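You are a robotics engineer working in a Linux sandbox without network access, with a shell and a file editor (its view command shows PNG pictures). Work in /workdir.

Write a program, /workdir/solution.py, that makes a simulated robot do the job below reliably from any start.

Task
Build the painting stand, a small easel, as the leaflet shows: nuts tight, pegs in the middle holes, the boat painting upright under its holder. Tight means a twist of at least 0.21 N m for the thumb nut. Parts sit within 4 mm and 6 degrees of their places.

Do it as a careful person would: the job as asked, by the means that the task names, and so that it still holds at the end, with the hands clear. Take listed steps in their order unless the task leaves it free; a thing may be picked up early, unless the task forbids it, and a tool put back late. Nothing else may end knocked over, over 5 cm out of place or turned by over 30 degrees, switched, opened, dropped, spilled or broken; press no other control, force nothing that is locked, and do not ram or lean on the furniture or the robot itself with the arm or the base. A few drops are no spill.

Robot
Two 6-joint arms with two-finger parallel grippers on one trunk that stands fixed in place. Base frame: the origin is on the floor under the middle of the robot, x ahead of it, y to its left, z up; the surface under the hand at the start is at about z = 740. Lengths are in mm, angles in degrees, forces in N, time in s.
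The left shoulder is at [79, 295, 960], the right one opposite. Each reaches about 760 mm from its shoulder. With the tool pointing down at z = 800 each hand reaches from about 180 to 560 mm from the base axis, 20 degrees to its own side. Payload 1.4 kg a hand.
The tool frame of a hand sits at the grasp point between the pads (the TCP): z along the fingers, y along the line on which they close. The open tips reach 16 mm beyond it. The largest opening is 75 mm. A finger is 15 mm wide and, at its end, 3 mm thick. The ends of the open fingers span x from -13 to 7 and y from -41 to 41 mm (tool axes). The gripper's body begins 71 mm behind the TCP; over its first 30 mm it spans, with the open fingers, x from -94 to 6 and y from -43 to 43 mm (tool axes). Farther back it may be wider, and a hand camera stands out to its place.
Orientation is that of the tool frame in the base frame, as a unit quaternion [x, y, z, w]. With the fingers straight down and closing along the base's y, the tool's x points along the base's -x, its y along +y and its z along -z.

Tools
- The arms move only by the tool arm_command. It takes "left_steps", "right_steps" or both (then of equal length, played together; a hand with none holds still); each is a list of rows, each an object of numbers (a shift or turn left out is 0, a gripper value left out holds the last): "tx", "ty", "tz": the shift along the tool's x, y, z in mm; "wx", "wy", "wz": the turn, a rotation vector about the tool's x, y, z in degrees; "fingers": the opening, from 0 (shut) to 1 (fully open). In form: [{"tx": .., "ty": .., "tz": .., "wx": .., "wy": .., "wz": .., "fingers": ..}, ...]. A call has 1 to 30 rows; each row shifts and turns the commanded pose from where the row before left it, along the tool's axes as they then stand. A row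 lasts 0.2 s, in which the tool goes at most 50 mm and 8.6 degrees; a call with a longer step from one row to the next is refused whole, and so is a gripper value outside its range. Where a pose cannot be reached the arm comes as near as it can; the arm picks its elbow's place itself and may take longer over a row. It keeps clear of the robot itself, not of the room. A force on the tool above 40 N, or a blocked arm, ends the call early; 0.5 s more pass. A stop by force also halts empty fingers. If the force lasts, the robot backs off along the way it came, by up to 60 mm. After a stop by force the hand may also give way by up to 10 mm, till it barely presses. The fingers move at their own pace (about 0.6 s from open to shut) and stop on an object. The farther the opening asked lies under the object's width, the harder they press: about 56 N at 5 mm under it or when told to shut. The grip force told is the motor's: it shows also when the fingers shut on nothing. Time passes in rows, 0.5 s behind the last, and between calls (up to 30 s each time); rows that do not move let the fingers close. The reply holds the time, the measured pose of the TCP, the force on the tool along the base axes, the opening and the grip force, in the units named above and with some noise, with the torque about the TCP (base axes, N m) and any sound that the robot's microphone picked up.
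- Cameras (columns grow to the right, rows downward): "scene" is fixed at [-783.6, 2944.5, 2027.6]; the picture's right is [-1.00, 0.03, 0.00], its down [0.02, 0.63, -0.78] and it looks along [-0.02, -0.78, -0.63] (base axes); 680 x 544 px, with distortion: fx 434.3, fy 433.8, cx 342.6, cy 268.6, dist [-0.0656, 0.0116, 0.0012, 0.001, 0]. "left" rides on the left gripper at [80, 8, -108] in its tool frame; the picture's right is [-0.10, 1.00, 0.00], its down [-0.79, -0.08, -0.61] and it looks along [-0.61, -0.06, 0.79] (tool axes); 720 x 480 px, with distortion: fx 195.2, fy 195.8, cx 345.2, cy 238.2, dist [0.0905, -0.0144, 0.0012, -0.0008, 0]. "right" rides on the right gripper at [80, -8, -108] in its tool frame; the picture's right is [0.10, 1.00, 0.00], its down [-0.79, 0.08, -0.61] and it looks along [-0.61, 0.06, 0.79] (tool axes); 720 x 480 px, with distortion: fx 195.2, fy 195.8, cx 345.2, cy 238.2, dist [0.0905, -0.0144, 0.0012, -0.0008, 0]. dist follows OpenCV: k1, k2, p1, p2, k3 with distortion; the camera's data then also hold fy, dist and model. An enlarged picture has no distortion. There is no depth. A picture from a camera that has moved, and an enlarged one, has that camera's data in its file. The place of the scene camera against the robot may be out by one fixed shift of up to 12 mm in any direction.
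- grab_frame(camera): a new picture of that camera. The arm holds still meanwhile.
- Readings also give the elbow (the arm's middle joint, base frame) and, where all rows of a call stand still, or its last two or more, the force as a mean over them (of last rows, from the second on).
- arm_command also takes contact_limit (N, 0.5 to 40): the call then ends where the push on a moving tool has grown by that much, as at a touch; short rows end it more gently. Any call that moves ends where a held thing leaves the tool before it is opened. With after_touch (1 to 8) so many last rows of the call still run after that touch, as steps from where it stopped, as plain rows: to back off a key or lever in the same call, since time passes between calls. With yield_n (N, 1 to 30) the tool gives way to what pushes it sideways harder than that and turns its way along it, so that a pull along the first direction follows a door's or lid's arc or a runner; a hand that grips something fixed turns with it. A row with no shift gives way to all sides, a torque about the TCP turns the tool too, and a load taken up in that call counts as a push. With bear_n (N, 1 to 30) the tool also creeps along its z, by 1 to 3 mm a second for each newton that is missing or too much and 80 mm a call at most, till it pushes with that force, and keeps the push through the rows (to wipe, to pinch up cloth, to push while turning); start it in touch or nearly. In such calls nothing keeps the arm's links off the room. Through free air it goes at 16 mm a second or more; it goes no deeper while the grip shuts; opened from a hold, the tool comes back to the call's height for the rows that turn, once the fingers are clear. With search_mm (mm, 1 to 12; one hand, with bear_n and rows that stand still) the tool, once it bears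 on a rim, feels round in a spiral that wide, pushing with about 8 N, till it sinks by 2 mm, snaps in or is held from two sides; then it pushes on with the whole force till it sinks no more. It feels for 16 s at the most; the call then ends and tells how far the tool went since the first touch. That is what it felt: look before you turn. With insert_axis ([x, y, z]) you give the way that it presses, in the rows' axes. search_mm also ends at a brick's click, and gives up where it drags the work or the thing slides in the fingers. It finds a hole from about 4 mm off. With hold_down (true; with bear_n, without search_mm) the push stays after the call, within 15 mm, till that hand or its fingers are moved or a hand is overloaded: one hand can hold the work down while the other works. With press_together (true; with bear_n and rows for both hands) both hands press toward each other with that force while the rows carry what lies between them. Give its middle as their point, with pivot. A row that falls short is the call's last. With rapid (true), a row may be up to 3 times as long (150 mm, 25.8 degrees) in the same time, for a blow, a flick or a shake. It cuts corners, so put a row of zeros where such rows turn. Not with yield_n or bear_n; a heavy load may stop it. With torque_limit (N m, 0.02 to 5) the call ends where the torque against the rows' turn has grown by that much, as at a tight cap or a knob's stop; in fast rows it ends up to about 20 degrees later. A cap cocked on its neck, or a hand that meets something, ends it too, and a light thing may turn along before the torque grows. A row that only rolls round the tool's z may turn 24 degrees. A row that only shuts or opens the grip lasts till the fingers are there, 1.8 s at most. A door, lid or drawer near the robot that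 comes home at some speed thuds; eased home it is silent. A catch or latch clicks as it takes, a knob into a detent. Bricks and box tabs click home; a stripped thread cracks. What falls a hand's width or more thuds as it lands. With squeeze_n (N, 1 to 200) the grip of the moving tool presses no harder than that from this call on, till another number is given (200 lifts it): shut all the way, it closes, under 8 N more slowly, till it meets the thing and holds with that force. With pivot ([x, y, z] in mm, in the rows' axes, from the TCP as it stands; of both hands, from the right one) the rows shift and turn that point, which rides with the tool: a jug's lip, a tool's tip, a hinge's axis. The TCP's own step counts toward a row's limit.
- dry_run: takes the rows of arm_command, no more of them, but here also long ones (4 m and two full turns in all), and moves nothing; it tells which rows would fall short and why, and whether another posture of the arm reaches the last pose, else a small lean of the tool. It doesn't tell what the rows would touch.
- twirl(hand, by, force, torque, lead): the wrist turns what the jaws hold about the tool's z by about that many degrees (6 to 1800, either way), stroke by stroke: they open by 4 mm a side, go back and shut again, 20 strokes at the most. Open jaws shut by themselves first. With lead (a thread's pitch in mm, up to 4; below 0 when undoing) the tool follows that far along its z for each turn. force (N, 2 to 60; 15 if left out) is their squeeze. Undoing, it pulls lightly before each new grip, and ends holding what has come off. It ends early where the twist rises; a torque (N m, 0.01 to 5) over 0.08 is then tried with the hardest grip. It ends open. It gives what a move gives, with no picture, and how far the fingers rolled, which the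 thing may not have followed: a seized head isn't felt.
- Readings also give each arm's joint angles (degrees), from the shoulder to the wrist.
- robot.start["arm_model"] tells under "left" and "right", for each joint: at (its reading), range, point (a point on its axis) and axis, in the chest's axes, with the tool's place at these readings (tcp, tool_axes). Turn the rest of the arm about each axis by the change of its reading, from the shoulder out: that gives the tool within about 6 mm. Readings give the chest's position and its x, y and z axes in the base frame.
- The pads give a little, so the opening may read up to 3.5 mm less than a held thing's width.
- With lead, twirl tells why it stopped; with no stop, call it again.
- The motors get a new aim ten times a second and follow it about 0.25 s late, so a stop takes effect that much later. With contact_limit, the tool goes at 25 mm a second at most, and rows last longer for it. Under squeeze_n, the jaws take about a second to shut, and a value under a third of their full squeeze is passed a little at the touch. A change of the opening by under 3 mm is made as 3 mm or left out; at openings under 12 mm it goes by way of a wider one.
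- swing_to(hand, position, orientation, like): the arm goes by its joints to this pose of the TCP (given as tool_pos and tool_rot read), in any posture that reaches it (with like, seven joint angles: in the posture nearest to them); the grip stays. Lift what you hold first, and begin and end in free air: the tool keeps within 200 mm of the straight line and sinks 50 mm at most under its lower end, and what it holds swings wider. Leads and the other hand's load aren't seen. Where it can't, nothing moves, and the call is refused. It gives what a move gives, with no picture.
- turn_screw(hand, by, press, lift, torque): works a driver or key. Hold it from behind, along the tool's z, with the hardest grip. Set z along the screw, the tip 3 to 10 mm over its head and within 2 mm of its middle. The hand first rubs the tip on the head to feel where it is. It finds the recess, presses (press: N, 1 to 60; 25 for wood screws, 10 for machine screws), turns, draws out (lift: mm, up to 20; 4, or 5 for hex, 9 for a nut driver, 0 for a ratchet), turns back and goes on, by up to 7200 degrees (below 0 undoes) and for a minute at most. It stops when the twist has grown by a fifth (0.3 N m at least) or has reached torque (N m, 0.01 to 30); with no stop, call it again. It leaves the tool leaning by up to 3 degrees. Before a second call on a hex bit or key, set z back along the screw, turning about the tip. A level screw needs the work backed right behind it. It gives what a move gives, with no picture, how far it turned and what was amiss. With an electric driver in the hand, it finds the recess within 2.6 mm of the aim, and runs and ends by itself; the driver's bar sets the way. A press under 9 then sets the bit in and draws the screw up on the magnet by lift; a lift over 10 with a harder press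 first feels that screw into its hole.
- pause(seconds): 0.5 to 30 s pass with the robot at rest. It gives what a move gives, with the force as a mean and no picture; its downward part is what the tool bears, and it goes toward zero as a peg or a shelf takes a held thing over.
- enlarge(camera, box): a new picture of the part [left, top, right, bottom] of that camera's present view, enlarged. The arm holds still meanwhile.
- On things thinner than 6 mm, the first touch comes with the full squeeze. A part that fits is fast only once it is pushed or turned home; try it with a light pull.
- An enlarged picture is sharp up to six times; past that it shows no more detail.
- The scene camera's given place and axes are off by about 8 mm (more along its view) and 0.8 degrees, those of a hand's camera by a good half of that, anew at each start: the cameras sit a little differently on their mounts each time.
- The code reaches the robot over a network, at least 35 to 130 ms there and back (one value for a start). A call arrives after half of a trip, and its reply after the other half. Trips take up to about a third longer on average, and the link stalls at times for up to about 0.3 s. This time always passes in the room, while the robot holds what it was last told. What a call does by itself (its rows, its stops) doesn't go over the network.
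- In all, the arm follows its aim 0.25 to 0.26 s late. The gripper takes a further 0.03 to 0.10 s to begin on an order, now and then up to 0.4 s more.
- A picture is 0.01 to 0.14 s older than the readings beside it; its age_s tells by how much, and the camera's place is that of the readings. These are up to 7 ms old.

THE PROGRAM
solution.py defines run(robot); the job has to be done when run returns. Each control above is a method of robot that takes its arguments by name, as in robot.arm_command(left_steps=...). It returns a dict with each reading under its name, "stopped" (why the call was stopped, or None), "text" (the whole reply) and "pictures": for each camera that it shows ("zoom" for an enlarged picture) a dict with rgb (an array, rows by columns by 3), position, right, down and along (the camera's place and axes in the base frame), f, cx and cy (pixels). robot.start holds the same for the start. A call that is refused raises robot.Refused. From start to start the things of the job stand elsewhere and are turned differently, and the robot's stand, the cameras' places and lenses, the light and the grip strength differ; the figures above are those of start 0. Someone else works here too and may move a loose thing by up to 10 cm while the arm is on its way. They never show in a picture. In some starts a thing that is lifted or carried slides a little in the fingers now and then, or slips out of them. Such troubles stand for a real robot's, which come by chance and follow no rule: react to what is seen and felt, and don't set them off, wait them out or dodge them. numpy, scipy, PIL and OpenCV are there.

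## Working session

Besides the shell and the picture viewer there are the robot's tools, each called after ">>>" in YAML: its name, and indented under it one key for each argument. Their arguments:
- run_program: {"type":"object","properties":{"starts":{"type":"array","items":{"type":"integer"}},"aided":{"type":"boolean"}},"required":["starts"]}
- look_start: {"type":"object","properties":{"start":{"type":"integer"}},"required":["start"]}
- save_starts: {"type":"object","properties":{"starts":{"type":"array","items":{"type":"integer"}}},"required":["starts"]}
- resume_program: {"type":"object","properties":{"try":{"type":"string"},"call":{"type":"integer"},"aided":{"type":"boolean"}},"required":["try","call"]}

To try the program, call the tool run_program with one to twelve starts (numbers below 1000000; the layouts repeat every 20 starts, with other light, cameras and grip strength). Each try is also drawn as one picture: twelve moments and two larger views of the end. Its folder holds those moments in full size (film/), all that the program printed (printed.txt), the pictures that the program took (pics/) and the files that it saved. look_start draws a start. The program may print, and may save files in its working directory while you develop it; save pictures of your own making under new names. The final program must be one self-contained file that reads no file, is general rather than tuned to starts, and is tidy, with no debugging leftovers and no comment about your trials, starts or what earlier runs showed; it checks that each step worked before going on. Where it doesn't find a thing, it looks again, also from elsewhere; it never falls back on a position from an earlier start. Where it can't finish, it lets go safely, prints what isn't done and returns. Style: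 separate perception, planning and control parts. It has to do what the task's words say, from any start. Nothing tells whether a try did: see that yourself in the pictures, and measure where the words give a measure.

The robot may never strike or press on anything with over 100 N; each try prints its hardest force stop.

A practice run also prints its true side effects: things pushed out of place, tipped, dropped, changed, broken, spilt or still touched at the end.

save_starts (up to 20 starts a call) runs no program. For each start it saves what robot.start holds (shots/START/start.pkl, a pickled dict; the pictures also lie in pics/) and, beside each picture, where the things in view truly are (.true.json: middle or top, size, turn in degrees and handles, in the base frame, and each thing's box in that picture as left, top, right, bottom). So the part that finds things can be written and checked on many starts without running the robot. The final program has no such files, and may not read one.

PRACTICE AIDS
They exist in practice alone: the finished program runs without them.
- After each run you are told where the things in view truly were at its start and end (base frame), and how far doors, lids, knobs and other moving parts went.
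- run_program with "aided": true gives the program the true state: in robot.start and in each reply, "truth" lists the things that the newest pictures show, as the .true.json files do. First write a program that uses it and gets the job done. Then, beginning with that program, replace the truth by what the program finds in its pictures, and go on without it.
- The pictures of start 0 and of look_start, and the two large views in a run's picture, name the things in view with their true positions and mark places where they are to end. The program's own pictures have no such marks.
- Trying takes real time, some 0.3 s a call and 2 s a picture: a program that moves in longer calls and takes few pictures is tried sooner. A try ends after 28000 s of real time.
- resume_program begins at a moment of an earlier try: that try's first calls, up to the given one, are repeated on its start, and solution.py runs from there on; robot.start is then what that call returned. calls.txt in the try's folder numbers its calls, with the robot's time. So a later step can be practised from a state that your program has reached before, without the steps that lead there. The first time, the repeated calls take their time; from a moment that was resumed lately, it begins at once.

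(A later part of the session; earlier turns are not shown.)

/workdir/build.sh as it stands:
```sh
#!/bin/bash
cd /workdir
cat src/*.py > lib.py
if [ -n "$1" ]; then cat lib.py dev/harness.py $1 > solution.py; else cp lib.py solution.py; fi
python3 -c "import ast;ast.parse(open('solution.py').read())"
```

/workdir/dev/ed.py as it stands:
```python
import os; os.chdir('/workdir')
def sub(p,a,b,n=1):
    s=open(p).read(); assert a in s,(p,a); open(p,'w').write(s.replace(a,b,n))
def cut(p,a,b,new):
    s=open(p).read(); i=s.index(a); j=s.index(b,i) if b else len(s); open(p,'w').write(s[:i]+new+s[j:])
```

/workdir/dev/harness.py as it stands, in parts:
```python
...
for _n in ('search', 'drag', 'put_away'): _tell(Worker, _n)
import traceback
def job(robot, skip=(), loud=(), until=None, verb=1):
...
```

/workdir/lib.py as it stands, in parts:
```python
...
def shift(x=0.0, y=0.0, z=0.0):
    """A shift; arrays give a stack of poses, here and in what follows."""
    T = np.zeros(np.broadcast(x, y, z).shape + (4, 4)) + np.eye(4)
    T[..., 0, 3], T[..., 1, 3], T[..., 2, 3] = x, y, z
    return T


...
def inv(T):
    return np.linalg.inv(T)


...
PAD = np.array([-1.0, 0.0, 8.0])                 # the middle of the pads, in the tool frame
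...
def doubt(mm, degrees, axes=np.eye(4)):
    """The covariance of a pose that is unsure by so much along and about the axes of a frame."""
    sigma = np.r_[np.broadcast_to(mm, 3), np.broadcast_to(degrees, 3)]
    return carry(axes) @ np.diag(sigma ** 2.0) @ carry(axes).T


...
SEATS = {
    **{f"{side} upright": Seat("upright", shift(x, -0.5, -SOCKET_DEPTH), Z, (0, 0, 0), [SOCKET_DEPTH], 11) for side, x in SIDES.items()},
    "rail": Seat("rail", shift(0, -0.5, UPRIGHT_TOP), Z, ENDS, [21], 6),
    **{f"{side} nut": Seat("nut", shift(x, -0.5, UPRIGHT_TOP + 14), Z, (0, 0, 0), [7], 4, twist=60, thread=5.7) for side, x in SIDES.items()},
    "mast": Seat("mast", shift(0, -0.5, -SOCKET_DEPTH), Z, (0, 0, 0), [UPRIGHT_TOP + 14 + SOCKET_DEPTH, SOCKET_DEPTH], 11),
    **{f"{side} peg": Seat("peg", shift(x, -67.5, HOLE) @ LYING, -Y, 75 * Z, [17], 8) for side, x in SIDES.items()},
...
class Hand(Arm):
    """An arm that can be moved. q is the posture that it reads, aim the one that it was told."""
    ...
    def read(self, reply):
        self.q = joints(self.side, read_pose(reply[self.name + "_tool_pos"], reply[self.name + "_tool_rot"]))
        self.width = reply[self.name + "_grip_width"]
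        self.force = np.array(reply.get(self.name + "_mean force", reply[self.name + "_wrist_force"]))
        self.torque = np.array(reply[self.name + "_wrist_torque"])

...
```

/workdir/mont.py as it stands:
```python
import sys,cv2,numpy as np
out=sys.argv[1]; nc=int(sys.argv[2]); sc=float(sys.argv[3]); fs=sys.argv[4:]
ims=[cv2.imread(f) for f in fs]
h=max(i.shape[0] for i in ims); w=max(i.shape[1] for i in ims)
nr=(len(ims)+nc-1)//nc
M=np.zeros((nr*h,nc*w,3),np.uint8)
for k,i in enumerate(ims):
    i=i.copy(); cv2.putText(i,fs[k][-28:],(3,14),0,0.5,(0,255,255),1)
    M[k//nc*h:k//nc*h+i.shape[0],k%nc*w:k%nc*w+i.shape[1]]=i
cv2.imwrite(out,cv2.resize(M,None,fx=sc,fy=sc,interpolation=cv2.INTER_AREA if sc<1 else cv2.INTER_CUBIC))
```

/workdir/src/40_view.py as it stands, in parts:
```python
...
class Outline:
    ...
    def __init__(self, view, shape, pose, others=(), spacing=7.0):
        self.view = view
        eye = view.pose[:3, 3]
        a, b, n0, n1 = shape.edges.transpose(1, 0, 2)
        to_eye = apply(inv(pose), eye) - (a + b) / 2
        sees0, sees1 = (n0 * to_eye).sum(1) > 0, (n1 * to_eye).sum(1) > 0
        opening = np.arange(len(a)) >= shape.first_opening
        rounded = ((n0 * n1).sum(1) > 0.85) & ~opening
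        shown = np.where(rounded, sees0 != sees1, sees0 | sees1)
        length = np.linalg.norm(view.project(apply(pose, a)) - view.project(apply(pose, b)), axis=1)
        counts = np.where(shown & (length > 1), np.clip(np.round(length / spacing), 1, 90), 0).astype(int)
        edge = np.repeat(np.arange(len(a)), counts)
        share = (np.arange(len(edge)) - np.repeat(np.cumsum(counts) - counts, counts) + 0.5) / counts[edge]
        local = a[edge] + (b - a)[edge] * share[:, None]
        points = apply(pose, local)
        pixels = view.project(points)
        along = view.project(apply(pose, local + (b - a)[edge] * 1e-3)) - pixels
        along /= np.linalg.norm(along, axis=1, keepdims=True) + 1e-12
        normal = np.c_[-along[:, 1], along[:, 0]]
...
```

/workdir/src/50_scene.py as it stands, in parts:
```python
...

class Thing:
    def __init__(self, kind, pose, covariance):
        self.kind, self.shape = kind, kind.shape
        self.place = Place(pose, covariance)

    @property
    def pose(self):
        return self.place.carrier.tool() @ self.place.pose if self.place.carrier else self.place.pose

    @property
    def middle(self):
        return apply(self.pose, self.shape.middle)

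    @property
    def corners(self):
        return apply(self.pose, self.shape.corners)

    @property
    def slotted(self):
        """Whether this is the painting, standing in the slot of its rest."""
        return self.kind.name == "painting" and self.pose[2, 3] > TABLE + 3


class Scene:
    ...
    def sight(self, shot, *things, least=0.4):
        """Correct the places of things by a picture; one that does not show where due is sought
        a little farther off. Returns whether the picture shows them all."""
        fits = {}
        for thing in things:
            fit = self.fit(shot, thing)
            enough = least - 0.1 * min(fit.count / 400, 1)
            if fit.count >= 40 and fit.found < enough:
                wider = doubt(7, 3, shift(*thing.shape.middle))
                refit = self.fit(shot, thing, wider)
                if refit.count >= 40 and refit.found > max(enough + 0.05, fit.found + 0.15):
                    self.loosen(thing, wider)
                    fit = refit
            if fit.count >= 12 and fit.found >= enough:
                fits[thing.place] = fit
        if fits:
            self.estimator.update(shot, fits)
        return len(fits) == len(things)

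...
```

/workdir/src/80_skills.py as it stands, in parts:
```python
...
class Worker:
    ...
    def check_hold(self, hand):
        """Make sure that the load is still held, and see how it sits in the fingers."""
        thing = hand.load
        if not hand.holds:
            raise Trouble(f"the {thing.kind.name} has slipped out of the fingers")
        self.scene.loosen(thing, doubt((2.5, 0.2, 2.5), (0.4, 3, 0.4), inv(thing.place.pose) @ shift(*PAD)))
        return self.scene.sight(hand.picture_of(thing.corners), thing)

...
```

```bash
cd /workdir/runs/031_start4 && awk '/CP base/,/CP left upright/' printed.txt | grep "^  s[0-9]\|pushed" | cut -c1-120; grep -A3 "take mast" printed.txt | grep "^  s" | cut -c1-90; python3 ../../mont.py ../../v/a.png 3 0.62 s9.jpg s10.jpg s11.jpg s14.jpg s15.jpg s16.jpg
```

```text
  s5 l upright 0.70/183 [ 2.6 -0.5 -0.7 -0.4 -0.  -0. ] x1 
  s6 l upright* 0.75/108 [-0.1  2.3  0.2  1.6  0.3 -0.2] x1 
  s7 l upright* 0.51/110 [-0.   1.6 -0.  -0.8  0.   0. ] x0 
  s8 l base 0.75/120 [ 0.6 -3.5 -0.5 -0.2  0.5  0.1] upright* 0.63/110 [ 0.  -0.3 -0.1  0.2  0.1 -0.1] x4 
  s9 r base 0.61/330 [-2.3  3.6 -0.   0.1 -0.   0.2] upright* 0.57/183 [-3.9  0.9  0.4  0.8 -0.6  0.6] x5 
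  s10 r base 0.55/472 [ 0.3  0.7  0.9  0.  -0.4 -0.1] upright* 0.37/109 [-1.6 -0.4  0.1  0.7  0.1 -0.3] upright* 0.55/10
  s11 l upright* 0.40/110 [-8.7  1.1 -1.6 -2.3  1.8  0.9] x21 
  s12 l base 0.60/178 [ 0.9 -0.5 -0.8  0.1  0.  -0.2] upright* 0.36/124 [-0.  -1.4  0.3  0.1  0.3  0.1] upright* 0.41/12
  s13 r base 0.64/289 [-1.2 -0.3  0.7 -0.1  0.1  0.3] upright* 0.47/186 [-1.8 -1.5 -0.1 -3.  -0.3  2. ] x20 
  pushed 40.3
  s14 l base 0.77/101 [-1.4 -0.7 -0.3 -0.1  0.3  0.2] upright* 0.44/125 [ 0.2  0.5  0.1 -0.1  0.1 -0. ] x1 
  s15 r base 0.62/316 [0.8 0.4 0.9 0.  0.  0.1] upright* 0.57/184 [-0.1 -0.1  0.6 -0.2 -0.   1.6] x5 
  s16 r base 0.59/458 [ 0.6  0.2 -0.1 -0.3 -0.1  0.1] upright* 0.29/185 [-0.6 -0.4 -0.4  0.3 -0.2  1.7] upright* 0.34/18
  s17 r base 0.62/320 [ 0.9  0.8 -0.4  0.1 -0.  -0.1] upright* 0.57/183 [ 0.6  1.2 -0.3 -0.1 -0.2  0.9] x5 
  s18 l upright* 0.32/108 [ 0.1 -2.9  3.   0.9  0.1 -0. ] upright* 0.30/108 [ 0.2 -3.7  3.1  1.6  0.1 -0.5] x-1 NO
  s19 l base 0.41/167 [-2.2 -8.2 -1.2  1.1 -1.   1. ] upright* 0.36/130 [ 0.1 -2.   2.8 -1.   0.1 -0. ] upright* 0.36/13
  s20 r base 0.59/366 [-4.3 -3.7  1.4 -0.4  0.7  1.8] upright* 0.54/108 [-3.6  0.1  2.8  2.1 -0.4  1.8] x18 
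  pushed -0.3
  s21 l base 0.60/244 [-1.9 -1.7 -0.3 -0.2  0.1  0. ] upright 0.50/88 [-1.2  0.9  0.6 -1.4  0.3 -0.1] x2 
  s48 l mast 0.90/119 [ 0.5 -0.9 -0.6 -0.1 -0.  -0. ] x0 
  s52 l mast 0.91/95 [ 4.3 -1.6 -2.6 -0.1  0.2 -0.1] x3 
  s53 l mast* 0.83/66 [ 0.  -3.4 -1.9 -1.5  0.1 -0. ] x1 
  s57 l mast 0.93/117 [-1.  -0.5 -0.7 -0.2  0.1  0. ] x0 
  s61 l mast 0.93/117 [-1.4 -0.5 -0.2 -0.1  0.2  0. ] x0 
  s62 l mast* 0.88/79 [ 0.2 -0.5  0.   0.2  0.   0. ] x0 
```

View /workdir/v/a.png

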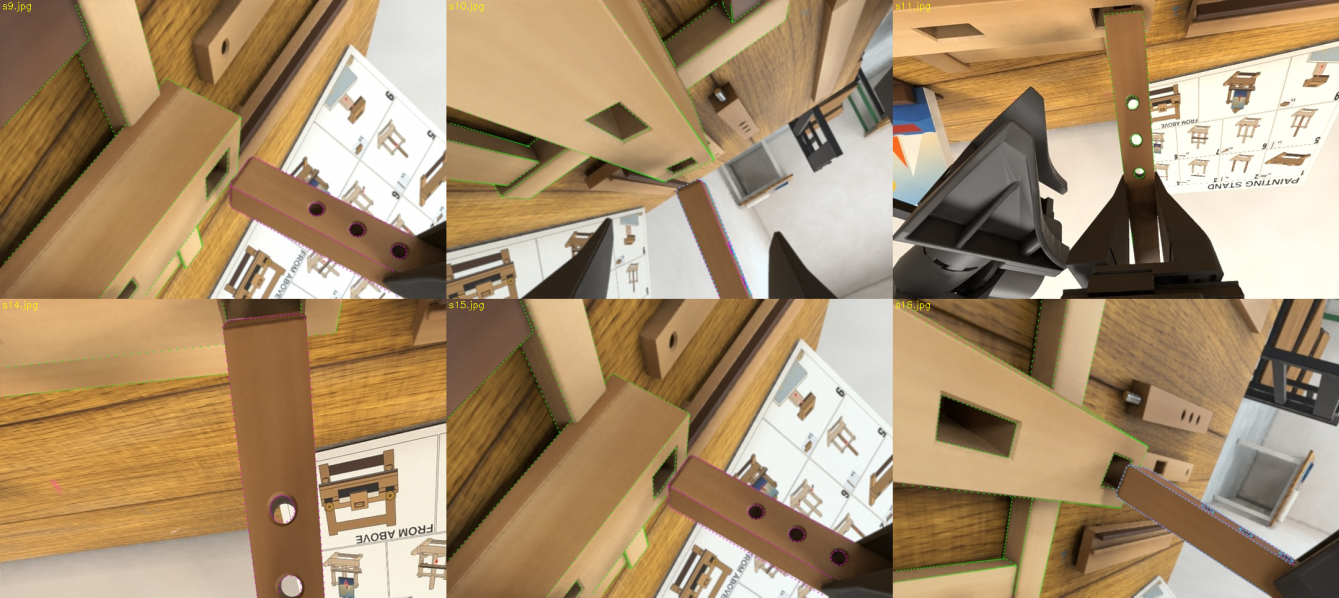

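```bash
cd /workdir && python3 - <<'E'
exec(open('dev/ed.py').read())
sub('src/40_view.py','''        shown = np.where(rounded, sees0 != sees1, sees0 | sees1)
''','''        shown = np.where(rounded, sees0 != sees1, sees0 | sees1)
        shown[opening] = ((n0 * to_eye).sum(1) > 0.25 * np.linalg.norm(to_eye, axis=1))[opening]
''')
p='src/50_scene.py'
sub(p,'''                wider = doubt(7, 3, shift(*thing.shape.middle))
''','''                wider = in_fingers(thing, 7, 5) if thing.place.carrier else doubt(7, 3, shift(*thing.shape.middle))
''')
sub(p,'''class Thing:''','''def in_fingers(thing, mm, degrees):
    """The covariance of a held part that may have slid and turned between the pads."""
    return doubt((mm, 0.2, mm), (0.4, degrees, 0.4), inv(thing.place.pose) @ shift(*PAD))


class Thing:''')
sub('src/80_skills.py','doubt((2.5, 0.2, 2.5), (0.4, 3, 0.4), inv(thing.place.pose) @ shift(*PAD))','in_fingers(thing, 2.5, 3)')
s=open('dev/harness.py').read()
s=s.replace("import traceback","""_play = Hand.play
def _p(h, *a, **k):
    r = _play(h, *a, **k)
    with open('lead.txt', 'a') as f: print(h.side, *h.q.round(2), *(h.aim - h.q).round(2), *h.force, *h.torque, int('left_mean force' in h.robot.last), file=f)
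    return r
Hand.play = _p
import traceback""")
open('dev/harness.py','w').write(s)
E
cat > dev/t10.py <<'E'
def run(robot): job(robot, loud=list(SEATS), until='left upright')
E
./build.sh dev/t10.py
```

```text
(no output)
```

>>> run_program:
  starts: [3]

```text
start 3: the program ran to its end; ended at 238 s after 142 calls; force stops 0; side effects: none; picture: runs/032_start3/film.png
truly, at the start (base frame, mm): easel base middle [413.0, 52.0, 775.0], turned -91.0 degrees; easel upright middle [325.0, 309.0, 749.0], turned -5.0 degrees; ledge peg middle [446.0, -153.0, 758.0], turned -121.0 degrees; easel upright middle [392.0, 344.0, 749.0], turned -5.0 degrees; ledge peg middle [414.0, -205.0, 758.0], turned -121.0 degrees; easel mast middle [242.0, 322.0, 746.0], turned -5.0 degrees; cross rail middle [464.0, 332.0, 747.0], turned -100.0 degrees; canvas ledge middle [556.0, 336.0, 755.0], turned -88.0 degrees; canvas holder middle [328.0, -379.0, 751.0], turned -25.0 degrees; boat painting middle [564.0, -225.0, 836.0], turned -88.0 degrees; thumb nut middle [277.0, -128.0, 747.0], turned 91.0 degrees; thumb nut middle [486.0, -305.0, 747.0], turned 173.0 degrees; peg rest middle [426.0, -176.0, 749.0], turned -121.0 degrees; slotted rest middle [564.0, -225.0, 755.0], turned -88.0 degrees
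truly, at the end (base frame, mm): easel base middle [373.0, 76.0, 775.0], turned -97.0 degrees; easel upright middle [333.0, 342.0, 749.0], turned 0.0 degrees; ledge peg middle [446.0, -153.0, 758.0], turned -121.0 degrees; easel upright middle [385.0, 175.0, 871.0], turned 83.0 degrees; ledge peg middle [414.0, -205.0, 758.0], turned -121.0 degrees; easel mast middle [242.0, 322.0, 746.0], turned -5.0 degrees; cross rail middle [464.0, 332.0, 747.0], turned -100.0 degrees; canvas ledge middle [556.0, 336.0, 755.0], turned -88.0 degrees; canvas holder middle [328.0, -379.0, 751.0], turned -25.0 degrees; boat painting middle [564.0, -225.0, 836.0], turned -88.0 degrees; thumb nut middle [277.0, -128.0, 747.0], turned 91.0 degrees; thumb nut middle [486.0, -305.0, 747.0], turned 173.0 degrees; peg rest middle [426.0, -176.0, 749.0], turned -121.0 degrees; leaflet middle [748.0, 302.0, 873.0], turned -78.0 degrees; slotted rest middle [564.0, -225.0, 755.0], turned -88.0 degrees
9.] w=24.0 skew=0
  s9 l upright 0.70/174 [ 0.2  0.7 -0.9 -0.3 -0.2  0. ] x1 
  s10 l upright* 0.72/110 [ 0.   1.5 -0.3 -0.5  0.1 -0.1] x0 
  width 23.0
  s11 l upright* 0.53/110 [ 0.   0.7 -0.  -0.4  0.   0.1] x0 
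  s12 l base 0.76/137 [ 0.4 -1.4 -0.3  0.1  0.5  0.5] upright* 0.60/119 [-0.  -0.3  0.1  0.2  0.   0.1] x3 
  s13 r base 0.65/324 [ 1.1 -1.3  0.9 -0.1 -0.4  0.1] upright* 0.59/188 [-1.  -3.3 -0.6  0.6 -0.7  0.7] x5 
  s14 r base 0.49/547 [ 2.5  1.4 -0.5  0.3 -0.5 -0.5] upright* 0.43/78 [-0.1  1.3 -1.8  0.5 -0.2  0.7] x10 
    [-0.2 -1.1 39.1] 1.5 0.7
    [-0.2  1.4 37.6] 1.7 1.1
    [-1.2  2.4 37.4] 5.0 1.1
    [-0.3  1.9 37. ] 3.8 1.1
    [-0.5  2.3 36.9] 7.1 1.1
    [-1.5  2.6 36.9] 5.3 1.1
    [ 0.   2.6 36.7] 7.0 1.1
    [-0.1  3.5 36.5] 6.1 1.1
    [ 0.2  3.2 36.5] 3.4 1.1
    wiggle 3 [ 0.1 -2.2 26.5] -0.0
    [-0.8 -0.  26.4] 9.1 1.1
    [ 0.   1.6 26. ] 8.2 1.1
    [-0.5  3.  25.7] 8.6 1.1
    [-0.2  2.7 25.4] 7.6 1.1
    [-0.4  2.8 25.2] 8.8 1.1
    [-0.6  3.2 24.9] 7.2 1.1
    [-0.1  3.  24.7] 6.9 1.1
    [-0.2  3.  24.4] 7.6 1.1
    wiggle 3 [-0.7  4.  23.7] 5.9
    wiggle 5 [-1.2  3.1 22.8] 13.4
    wiggle 7 [-2.1 -0.5 18.6] 6.5
    [-1.   0.  18.3] 10.0 1.1
    [-0.9  1.6 18.1] 11.4 1.1
    [-1.6  1.9 17.6] 13.1 1.1
    wiggle 3 [-0.2  5.5 17.3] 9.7
    wiggle 5 [ 0.   4.9 16.4] 10.0
    wiggle 7 [ 1.3 -1.2  7.9] 3.2
    [ 2.1 -0.7  7.4] 10.9 1.1
    [1.5 1.  7.1] 13.8 1.1
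    wiggle 3 [0.5 3.6 6.2] 9.2
    wiggle 5 [0.5 1.8 3.3] 6.7
    [0.8 1.5 2.7] 9.2 1.1
    [0.7 1.9 2.1] 10.8 1.1
    [0.7 2.2 1.7] 13.7 1.1
  s15 l upright* 0.44/79 [ 0.2 -0.9  0.6 -0.5 -0.1  0. ] x0 
  s16 l base 0.78/134 [-0.1 -2.1 -0.   0.4  0.1 -0.3] upright* 0.48/77 [ 0.  -0.4  0.1 -0.7  0.1 -0. ] x2 
  pushed 4.5
  s17 r base 0.61/395 [ 2.3  1.   0.7  0.  -0.1  0.1] upright* 0.62/116 [ 0.5  1.7  0.2 -0.4 -0.1  0.6] x2 
  s18 r base 0.49/538 [ 0.8  0.8 -1.7 -0.1 -0.4 -0.4] upright* 0.39/88 [-1.   0.9  0.3 -0.   0.1 -0.6] x10 
    [-0.3  1.   2.7] 1.2 -1.5
    [-1.1  1.5  0.5] 2.7 -0.2
    [0.1 1.3 0.3] 3.6 1.2
    [-0.2  2.3  0.1] 7.7 1.2
    [ 0.4  2.3 -0. ] 7.2 1.2
    [-1.2  2.6 -0.4] 8.1 1.2
  s19 l upright* 0.40/77 [-0.1 -0.3  0.  -0.2 -0.2 -0. ] x0 
  s20 l base 0.79/125 [-2.1 -0.4  0.4  0.2  0.1  0. ] upright* 0.50/74 [ 0.  -0.   0.1 -0.6  0.1 -0. ] x1 
  pushed 0.6
  s21 l base 0.73/141 [ 0.5 -0.5 -0.7 -0.   0.1  0.1] upright 0.50/100 [ 1.1  0.4  0.3 -1.1  0.1 -0. ] x1 
result upright [ 0.4 -0.7  0.9] [-0.7 -0.   0. ]
CP left upright call=142 t=238
```

```bash
cd /workdir && ls && wc -l src/* && cat build.sh && cat src/85_build.py
```

```text
build.sh
dev
lib.py
mont.py
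pics
runs
shots
solution.py
src
start0
tl.py
v
   180 src/10_geometry.py
    88 src/20_kit.py
    86 src/30_arm.py
   135 src/40_view.py
    94 src/42_fit.py
   173 src/44_estimate.py
   116 src/46_find.py
   225 src/50_scene.py
   148 src/60_plan.py
   217 src/62_grasp.py
    40 src/64_steps.py
    71 src/66_spots.py
   143 src/70_hand.py
   208 src/80_skills.py
   291 src/85_build.py
    28 src/90_job.py
  2243 total
#!/bin/bash
cd /workdir
cat src/*.py > lib.py
if [ -n "$1" ]; then cat lib.py dev/harness.py $1 > solution.py; else cp lib.py solution.py; fi
python3 -c "import ast;ast.parse(open('solution.py').read())"


# =============================================================================
# Control: fitting the parts to the easel
# =============================================================================

SEATED = 2.5                                      # mm that a part may seem to be out and still be home
SNUG, TIGHT = 0.17, 0.31                          # N m beyond the twist of a free nut


class Builder(Worker):
    @property
    def easel(self):
        return self.scene.named("base")[0]

    def way(self, seat):
        return self.easel.pose[:3, :3] @ seat.way

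    def tool_at(self, hand, pose):
        """The tool's pose that has the load at this pose on the easel."""
        return self.easel.pose @ pose @ inv(hand.load.place.pose)

    def offset(self, thing, seat, home):
        """Where a part's tips are from home, in the easel's axes."""
        tip = seat.tips.mean(0)
        return apply(inv(self.easel.pose) @ thing.pose @ inv(home), tip) - tip

    def out(self, thing, seat, home):
        """How far a part is still out of its seat."""
        return self.offset(thing, seat, home) @ seat.way

    def joint(self, thing, seat, out):
        """Points of a part and of the easel near where they meet when it is this far out.
        Both may have given way there since they were last seen."""
        spots = apply(self.easel.pose @ seat.out(out), seat.tips)
        near = []
        for body, mm, degrees in ((self.easel, 1.8, 0.4), (thing, 0.7, 0.2)):
            self.scene.loosen(body, doubt(mm, degrees, inv(body.pose) @ shift(*spots.mean(0))))
            points = apply(body.pose, body.shape.skin)
            points = points[apart(points, 0, spots, 0) < 70]
            near.append(points[::len(points) // 25 + 1])
        return np.vstack(near)

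    def glance(self, hand, thing, seat, out):
        """See a part and the easel from where the hand is. Returns whether both showed."""
        return self.scene.sight(hand.picture_of(self.joint(thing, seat, out)), self.easel, thing)

    def watch(self, hand, thing, seat, out, views):
        """See a part and the easel from several sides. Returns how many of the views showed both."""
        points, ways, seen = self.joint(thing, seat, out), [self.way(seat)], 0
        toward = self.easel.pose[:3, :3] @ (self.rng.normal(0, 0.15), -1, 0.9)
        while seen < views and len(ways) < views + 3:
            shot = self.view(hand, points, toward=toward, distance=max(200.0, np.ptp(seat.tips[:, 0])), unlike=ways)
            if shot is None:
                break
            ways.append(unit(shot.pose[:3, 3] - points.mean(0)))
            seen += self.scene.sight(shot, self.easel, thing)
        return seen

    def set_up(self):
        """Stand the base where both hands can build on it, moving parts aside that are in the way."""
        for _ in range(6):
            (site, *_), (merit, *_) = building_sites(self.scene, self.hands)
            if site_merit(self.scene, self.hands, self.easel.pose[None])[0] > merit - 3:
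                return
            blocking = [thing for thing in self.scene.things if thing is not self.easel and beside(site, thing) < CLEAR]
            if not blocking:
                move = self.fetch([self.easel], Goal(site))
                return self.lay_down(move.hand, move.pose)
            move = move_aside(self.scene, self.hands, blocking[0], site)
            if np.isfinite(move.merit):
                self.take(move)
                self.lay_down(move.hand, move.pose)
            else:
                self.drag(blocking[0])
        raise Trouble("there is no room to build")

    def line_up(self, hand, seat, home, stages):
        tool = self.tool_at(hand, home)
        hand.glide(tool, apply(inv(tool) @ self.easel.pose, seat.tips), self.way(seat), stages)

    def take_aim(self, hand, seat, home, out):
        """Learn how the held part stands to the easel while it is about this far out."""
        seen = 0
        if seat.twist:
            for angle in (-seat.twist, 0):
                self.line_up(hand, seat, home @ turn(Z, angle), (out + 4,))
                seen += self.glance(hand, hand.load, seat, out)
        else:
            self.glance(hand, hand.load, seat, out)
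        if not (seen or self.watch(hand.other, hand.load, seat, out, 2)):
            raise Trouble(f"the {seat.kind.name} and its place cannot be seen together")

    def loosens(self, hand, seat, home):
        """Wiggle a part that is stuck, wider and wider. Returns whether it went on."""
        out = self.out(hand.load, seat, home)
        for radius in () if seat.loose or seat.twist or out < SEATED else (3, 5, 7):
            hand.wiggle(self.way(seat), radius)
            print('    wiggle',radius,self.offset(hand.load,seat,home)@BEAM[:3,:3],round(hand.force@self.way(seat),1)) if VERB[0] else 0
            if self.out(hand.load, seat, home) < out - 2.5:
                return True
        return False

    def slide_in(self, hand, seat, home, until):
        """Push the part in by short steps, setting it straight anew at each one, till it is only
        this far out or goes no farther under the seat's force."""
        step, idle, free = 3.5, 0, [hand.force @ self.way(seat)]
        for _ in range(70):
            out = self.out(hand.load, seat, home)
            if out < until + 0.7:
                break
            ahead = [out - depth for depth in (*seat.depths, 0) if depth < out + 5]
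            step = min(step, max(min(ahead, default=0) - 2, 3.5), max(out - until, 2))
            hand.line(self.tool_at(hand, seat.out(out - step) @ home), rest=2 * (idle > 0))
            push = hand.force @ self.way(seat)
            print('   ',self.offset(hand.load,seat,home)@BEAM[:3,:3],round(push,1),round(np.median(free),1)) if VERB[0]>1 else 0
            if out - self.out(hand.load, seat, home) > 0.45 * step:
                step, idle, free = min(1.6 * step, 14), 0, free + [push]
                continue
            step, idle = 3.5, idle + 1
            if idle > 1 and push > min(np.median(free), 8) + seat.force or idle > (3 if out < 0 else 7):
                if not self.loosens(hand, seat, home):
                    break
                idle = 0

    def push(self, hand, seat, home, until):
        """Slide the part in, and look how far it truly is still out."""
        thing = hand.load
        self.slide_in(hand, seat, home, until)
        hand.relax()
        self.check_hold(hand)
        out = max(self.out(thing, seat, home), seat.depths[-1] / 3)
        self.scene.loosen(self.easel, on_table(self.easel.pose, 2, 1))
        if not self.glance(hand, thing, seat, out):
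            self.watch(hand.other, thing, seat, out, 1)
        return self.out(thing, seat, home)

    def insert(self, hand, seat, home):
        """Bring the held part home, by way of each place where it meets the easel.
        It is drawn back and aimed anew only as long as it has not gone in there."""
        out = self.out(hand.load, seat, home)
        for depth, until in zip(seat.depths, [depth + 10 for depth in seat.depths[1:]] + [seat.thread - 5]):
            for attempt in range(6):
                aim = home
                if out > depth - 5 or seat.loose or seat.twist:
                    if out < depth + 6:
                        self.line_up(hand, seat, home, np.linspace(out, depth + 10, 5)[1:])
                    self.take_aim(hand, seat, home, depth + 5)
                    aside = self.rng.normal(0, 0.3 * attempt, 3)
                    aim = shift(*aside - seat.way * (aside @ seat.way)) @ home
                    self.line_up(hand, seat, aim, (depth + 9, depth + 6, depth + 3))
                else:
                    self.watch(hand.other, hand.load, seat, min(out, depth), 2)
                out = self.push(hand, seat, aim, until)
                print('  pushed',round(out,1))
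                if out < max(until, seat.thread) + SEATED + 4 * (until > 10):
                    break
            else:
                self.line_up(hand, seat, home, np.linspace(out, seat.depths[0] + 12, 12)[1:])
                raise Trouble(f"the {seat.kind.name} will not go in")

    def nudge(self, hand, seat, pose, mm):
        """Aim the held part this much farther out, and read the push on it at rest."""
        hand.line(self.tool_at(hand, seat.out(self.out(hand.load, seat, pose) + mm) @ pose), rest=2)
        return hand.force @ self.way(seat)

    def catch_thread(self, hand, seat, home):
        """Turn the held nut while pressing it on its stud. Returns whether it then withstands a light pull."""
        nut = hand.load
        for angle in range(0, seat.twist + 1, 15):
            pose = home @ turn(Z, -angle)
            push = self.nudge(hand, seat, pose, -0.3)
            for _ in range(3 if angle < seat.twist else 0):
                if push < seat.force:
                    push = self.nudge(hand, seat, pose, -1.8)
        hand.relax()
        self.glance(hand, nut, seat, seat.thread)
        pressed = self.out(nut, seat, home)
        for _ in range(3):
            if self.nudge(hand, seat, pose, 3.5) < -5 or self.out(nut, seat, home) > pressed + 4:
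                break
        self.glance(hand, nut, seat, seat.thread)
        print('   pull',round(pressed,1),round(self.out(nut, seat, home),1),hand.force @ self.way(seat))
        if self.out(nut, seat, home) > pressed + 2:
            self.line_up(hand, seat, pose, (seat.depths[0] + 6,))
            return False
        hand.relax()
        self.slide_in(hand, seat, pose, seat.thread - 5)
        return True

    def screw_down(self, hand, seat, home):
        """Start the held nut on its thread, run it down stroke by stroke, and tighten it."""
        nut = hand.load
        for attempt in itertools.count():
            if self.catch_thread(hand, seat, home):
                break
            if attempt == 7:
                raise Trouble("the nut does not catch its thread")
            self.insert(hand, seat, home)
        hand.relax()
        self.release(hand)
        if not self.glance(hand, nut, seat, seat.thread) or np.linalg.norm(self.offset(nut, seat, home) - seat.thread * seat.way) > 4:
            raise Trouble("the nut has not stayed on its stud")
        tools = strokes(Space(hand, self.scene.bodies(but=(nut,))), self.easel.pose @ home @ shift(z=1))
        if len(tools) < 6:
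            raise Trouble("the nut is out of reach")
        free, open_width = [], hand.opening
        for _ in range(int(440 / len(tools))):
            self.regrip(hand, tools, open_width, 25)
            stopped = hand.play(hand.solve(tools[1:]), torque_limit=SNUG)
            if stopped and self.tighten(hand, seat, tools, open_width, np.median(free or [0.1])):
                hand.grip(open_width)
                return
            free.append(self.twist(hand, seat))
        raise Trouble("the nut does not get tight")

    def twist(self, hand, seat):
        """The torque in N m against a clockwise turn about a seat's axis."""
        lever = hand.tool()[:3, 3] - apply(self.easel.pose, seat.tips[0])
        return (hand.torque + np.cross(lever / 1000, hand.force)) @ self.way(seat)

    def regrip(self, hand, tools, open_width, squeeze):
        """Open, go back to the start of a stroke, and take hold of the nut again."""
        hand.grip(open_width)
        here = int(np.argmin([gap(hand.tool(), tool)[1] for tool in tools]))
        if gap(hand.tool(), tools[here])[1] > 6:
            hand.line(tools[here])
        hand.play(hand.solve(tools[here::-1]))
        hand.glide(tools[0], [PAD], Z, (0,), within=1.5, tries=1)
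        hand.grip(0, squeeze_n=squeeze)
        if abs(hand.width - NUT.size[0]) > 4:
            raise Trouble("the nut is not between the fingers")

    def tighten(self, hand, seat, tools, open_width, free):
        """Turn on by small steps till the twist is well over what is asked. Returns whether it got there."""
        self.regrip(hand, tools, open_width, 200)
        lead, twists = hand.aim - hand.q, [0.0]
        for a, b in zip(tools[:7], tools[1:]):
            for share in (0.5, 1):
                hand.play([hand.solve(blend(a, b, share)) + lead] * 3)
                twists.append(self.twist(hand, seat) - free)
                if np.mean(twists[-2:]) > TIGHT:
                    break
            if np.mean(twists[-2:]) > TIGHT:
                break
        print('   twists',round(free,2),np.round(twists,2).tolist())
        hand.relax()
        return max(np.convolve(twists, (0.5, 0.5))) > TIGHT - 0.04

    def sits(self, hand, seat, thing, home):
        """Look at a part that was let go. Returns whether it sits in its place."""
        self.scene.put(thing, self.easel.pose @ home, doubt(2.5, 2, shift(*thing.shape.middle)))
        out = seat.depths[-1] / 2
        if not (self.glance(hand, thing, seat, out) or self.watch(hand.other, thing, seat, out, 1)):
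            self.scene.lose(thing)
            raise Trouble(f"the {thing.kind.name} has not stayed on the easel")
        print('result', thing.kind.name, self.offset(thing,seat,home)@BEAM[:3,:3], to_step(inv(self.easel.pose @ home) @ thing.pose)[3:])
        return np.linalg.norm(self.offset(thing, seat, home)) < 3.5 and gap(self.easel.pose @ home, thing.pose)[1] < 5

    def fit(self, seat):
        """Bring a part to its seat and see that it sits there; from then on it is one with the easel."""
        move = self.fetch(self.scene.named(seat.kind.name), seat.goal(self.easel.pose))
        hand, thing, home = move.hand, move.thing, inv(self.easel.pose) @ move.pose @ turn(Z, seat.twist)
        self.go(hand, hand.solve(self.tool_at(hand, shift(*seat.entry) @ home)))
        self.check_hold(hand)
        for _ in range(3):
            self.insert(hand, seat, home)
            move.pick = move.tool = inv(thing.place.pose)
            if seat.twist:
                self.screw_down(hand, seat, home)
            else:
                self.release(hand)
            hand.line(backed(hand.tool(), 45))
            rest = seat.pose if seat.loose else home
            if self.sits(hand, seat, thing, rest) or seat.twist:
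                self.scene.remove(thing)
                self.easel.shape = self.easel.shape.joined(thing.shape, rest)
                return
            self.seize(move)
        raise Trouble(f"the {thing.kind.name} does not sit in its place")

    def recover(self):
        """Empty the hands, make sure of where the easel stands, and find what is lost."""
        self.stand_back()
        for easel in self.scene.named("base"):
            hand = self.hands[int(easel.middle[1] < 0)]
            shot = self.view(hand, easel.corners[::4], toward=easel.pose[:3, :3] @ (0, -0.6, 1), distance=360)
            if shot and not self.scene.sight(shot, easel):
                self.scene.lose(easel)
        while self.scene.lost:
            self.search(self.scene.lost[0])
```

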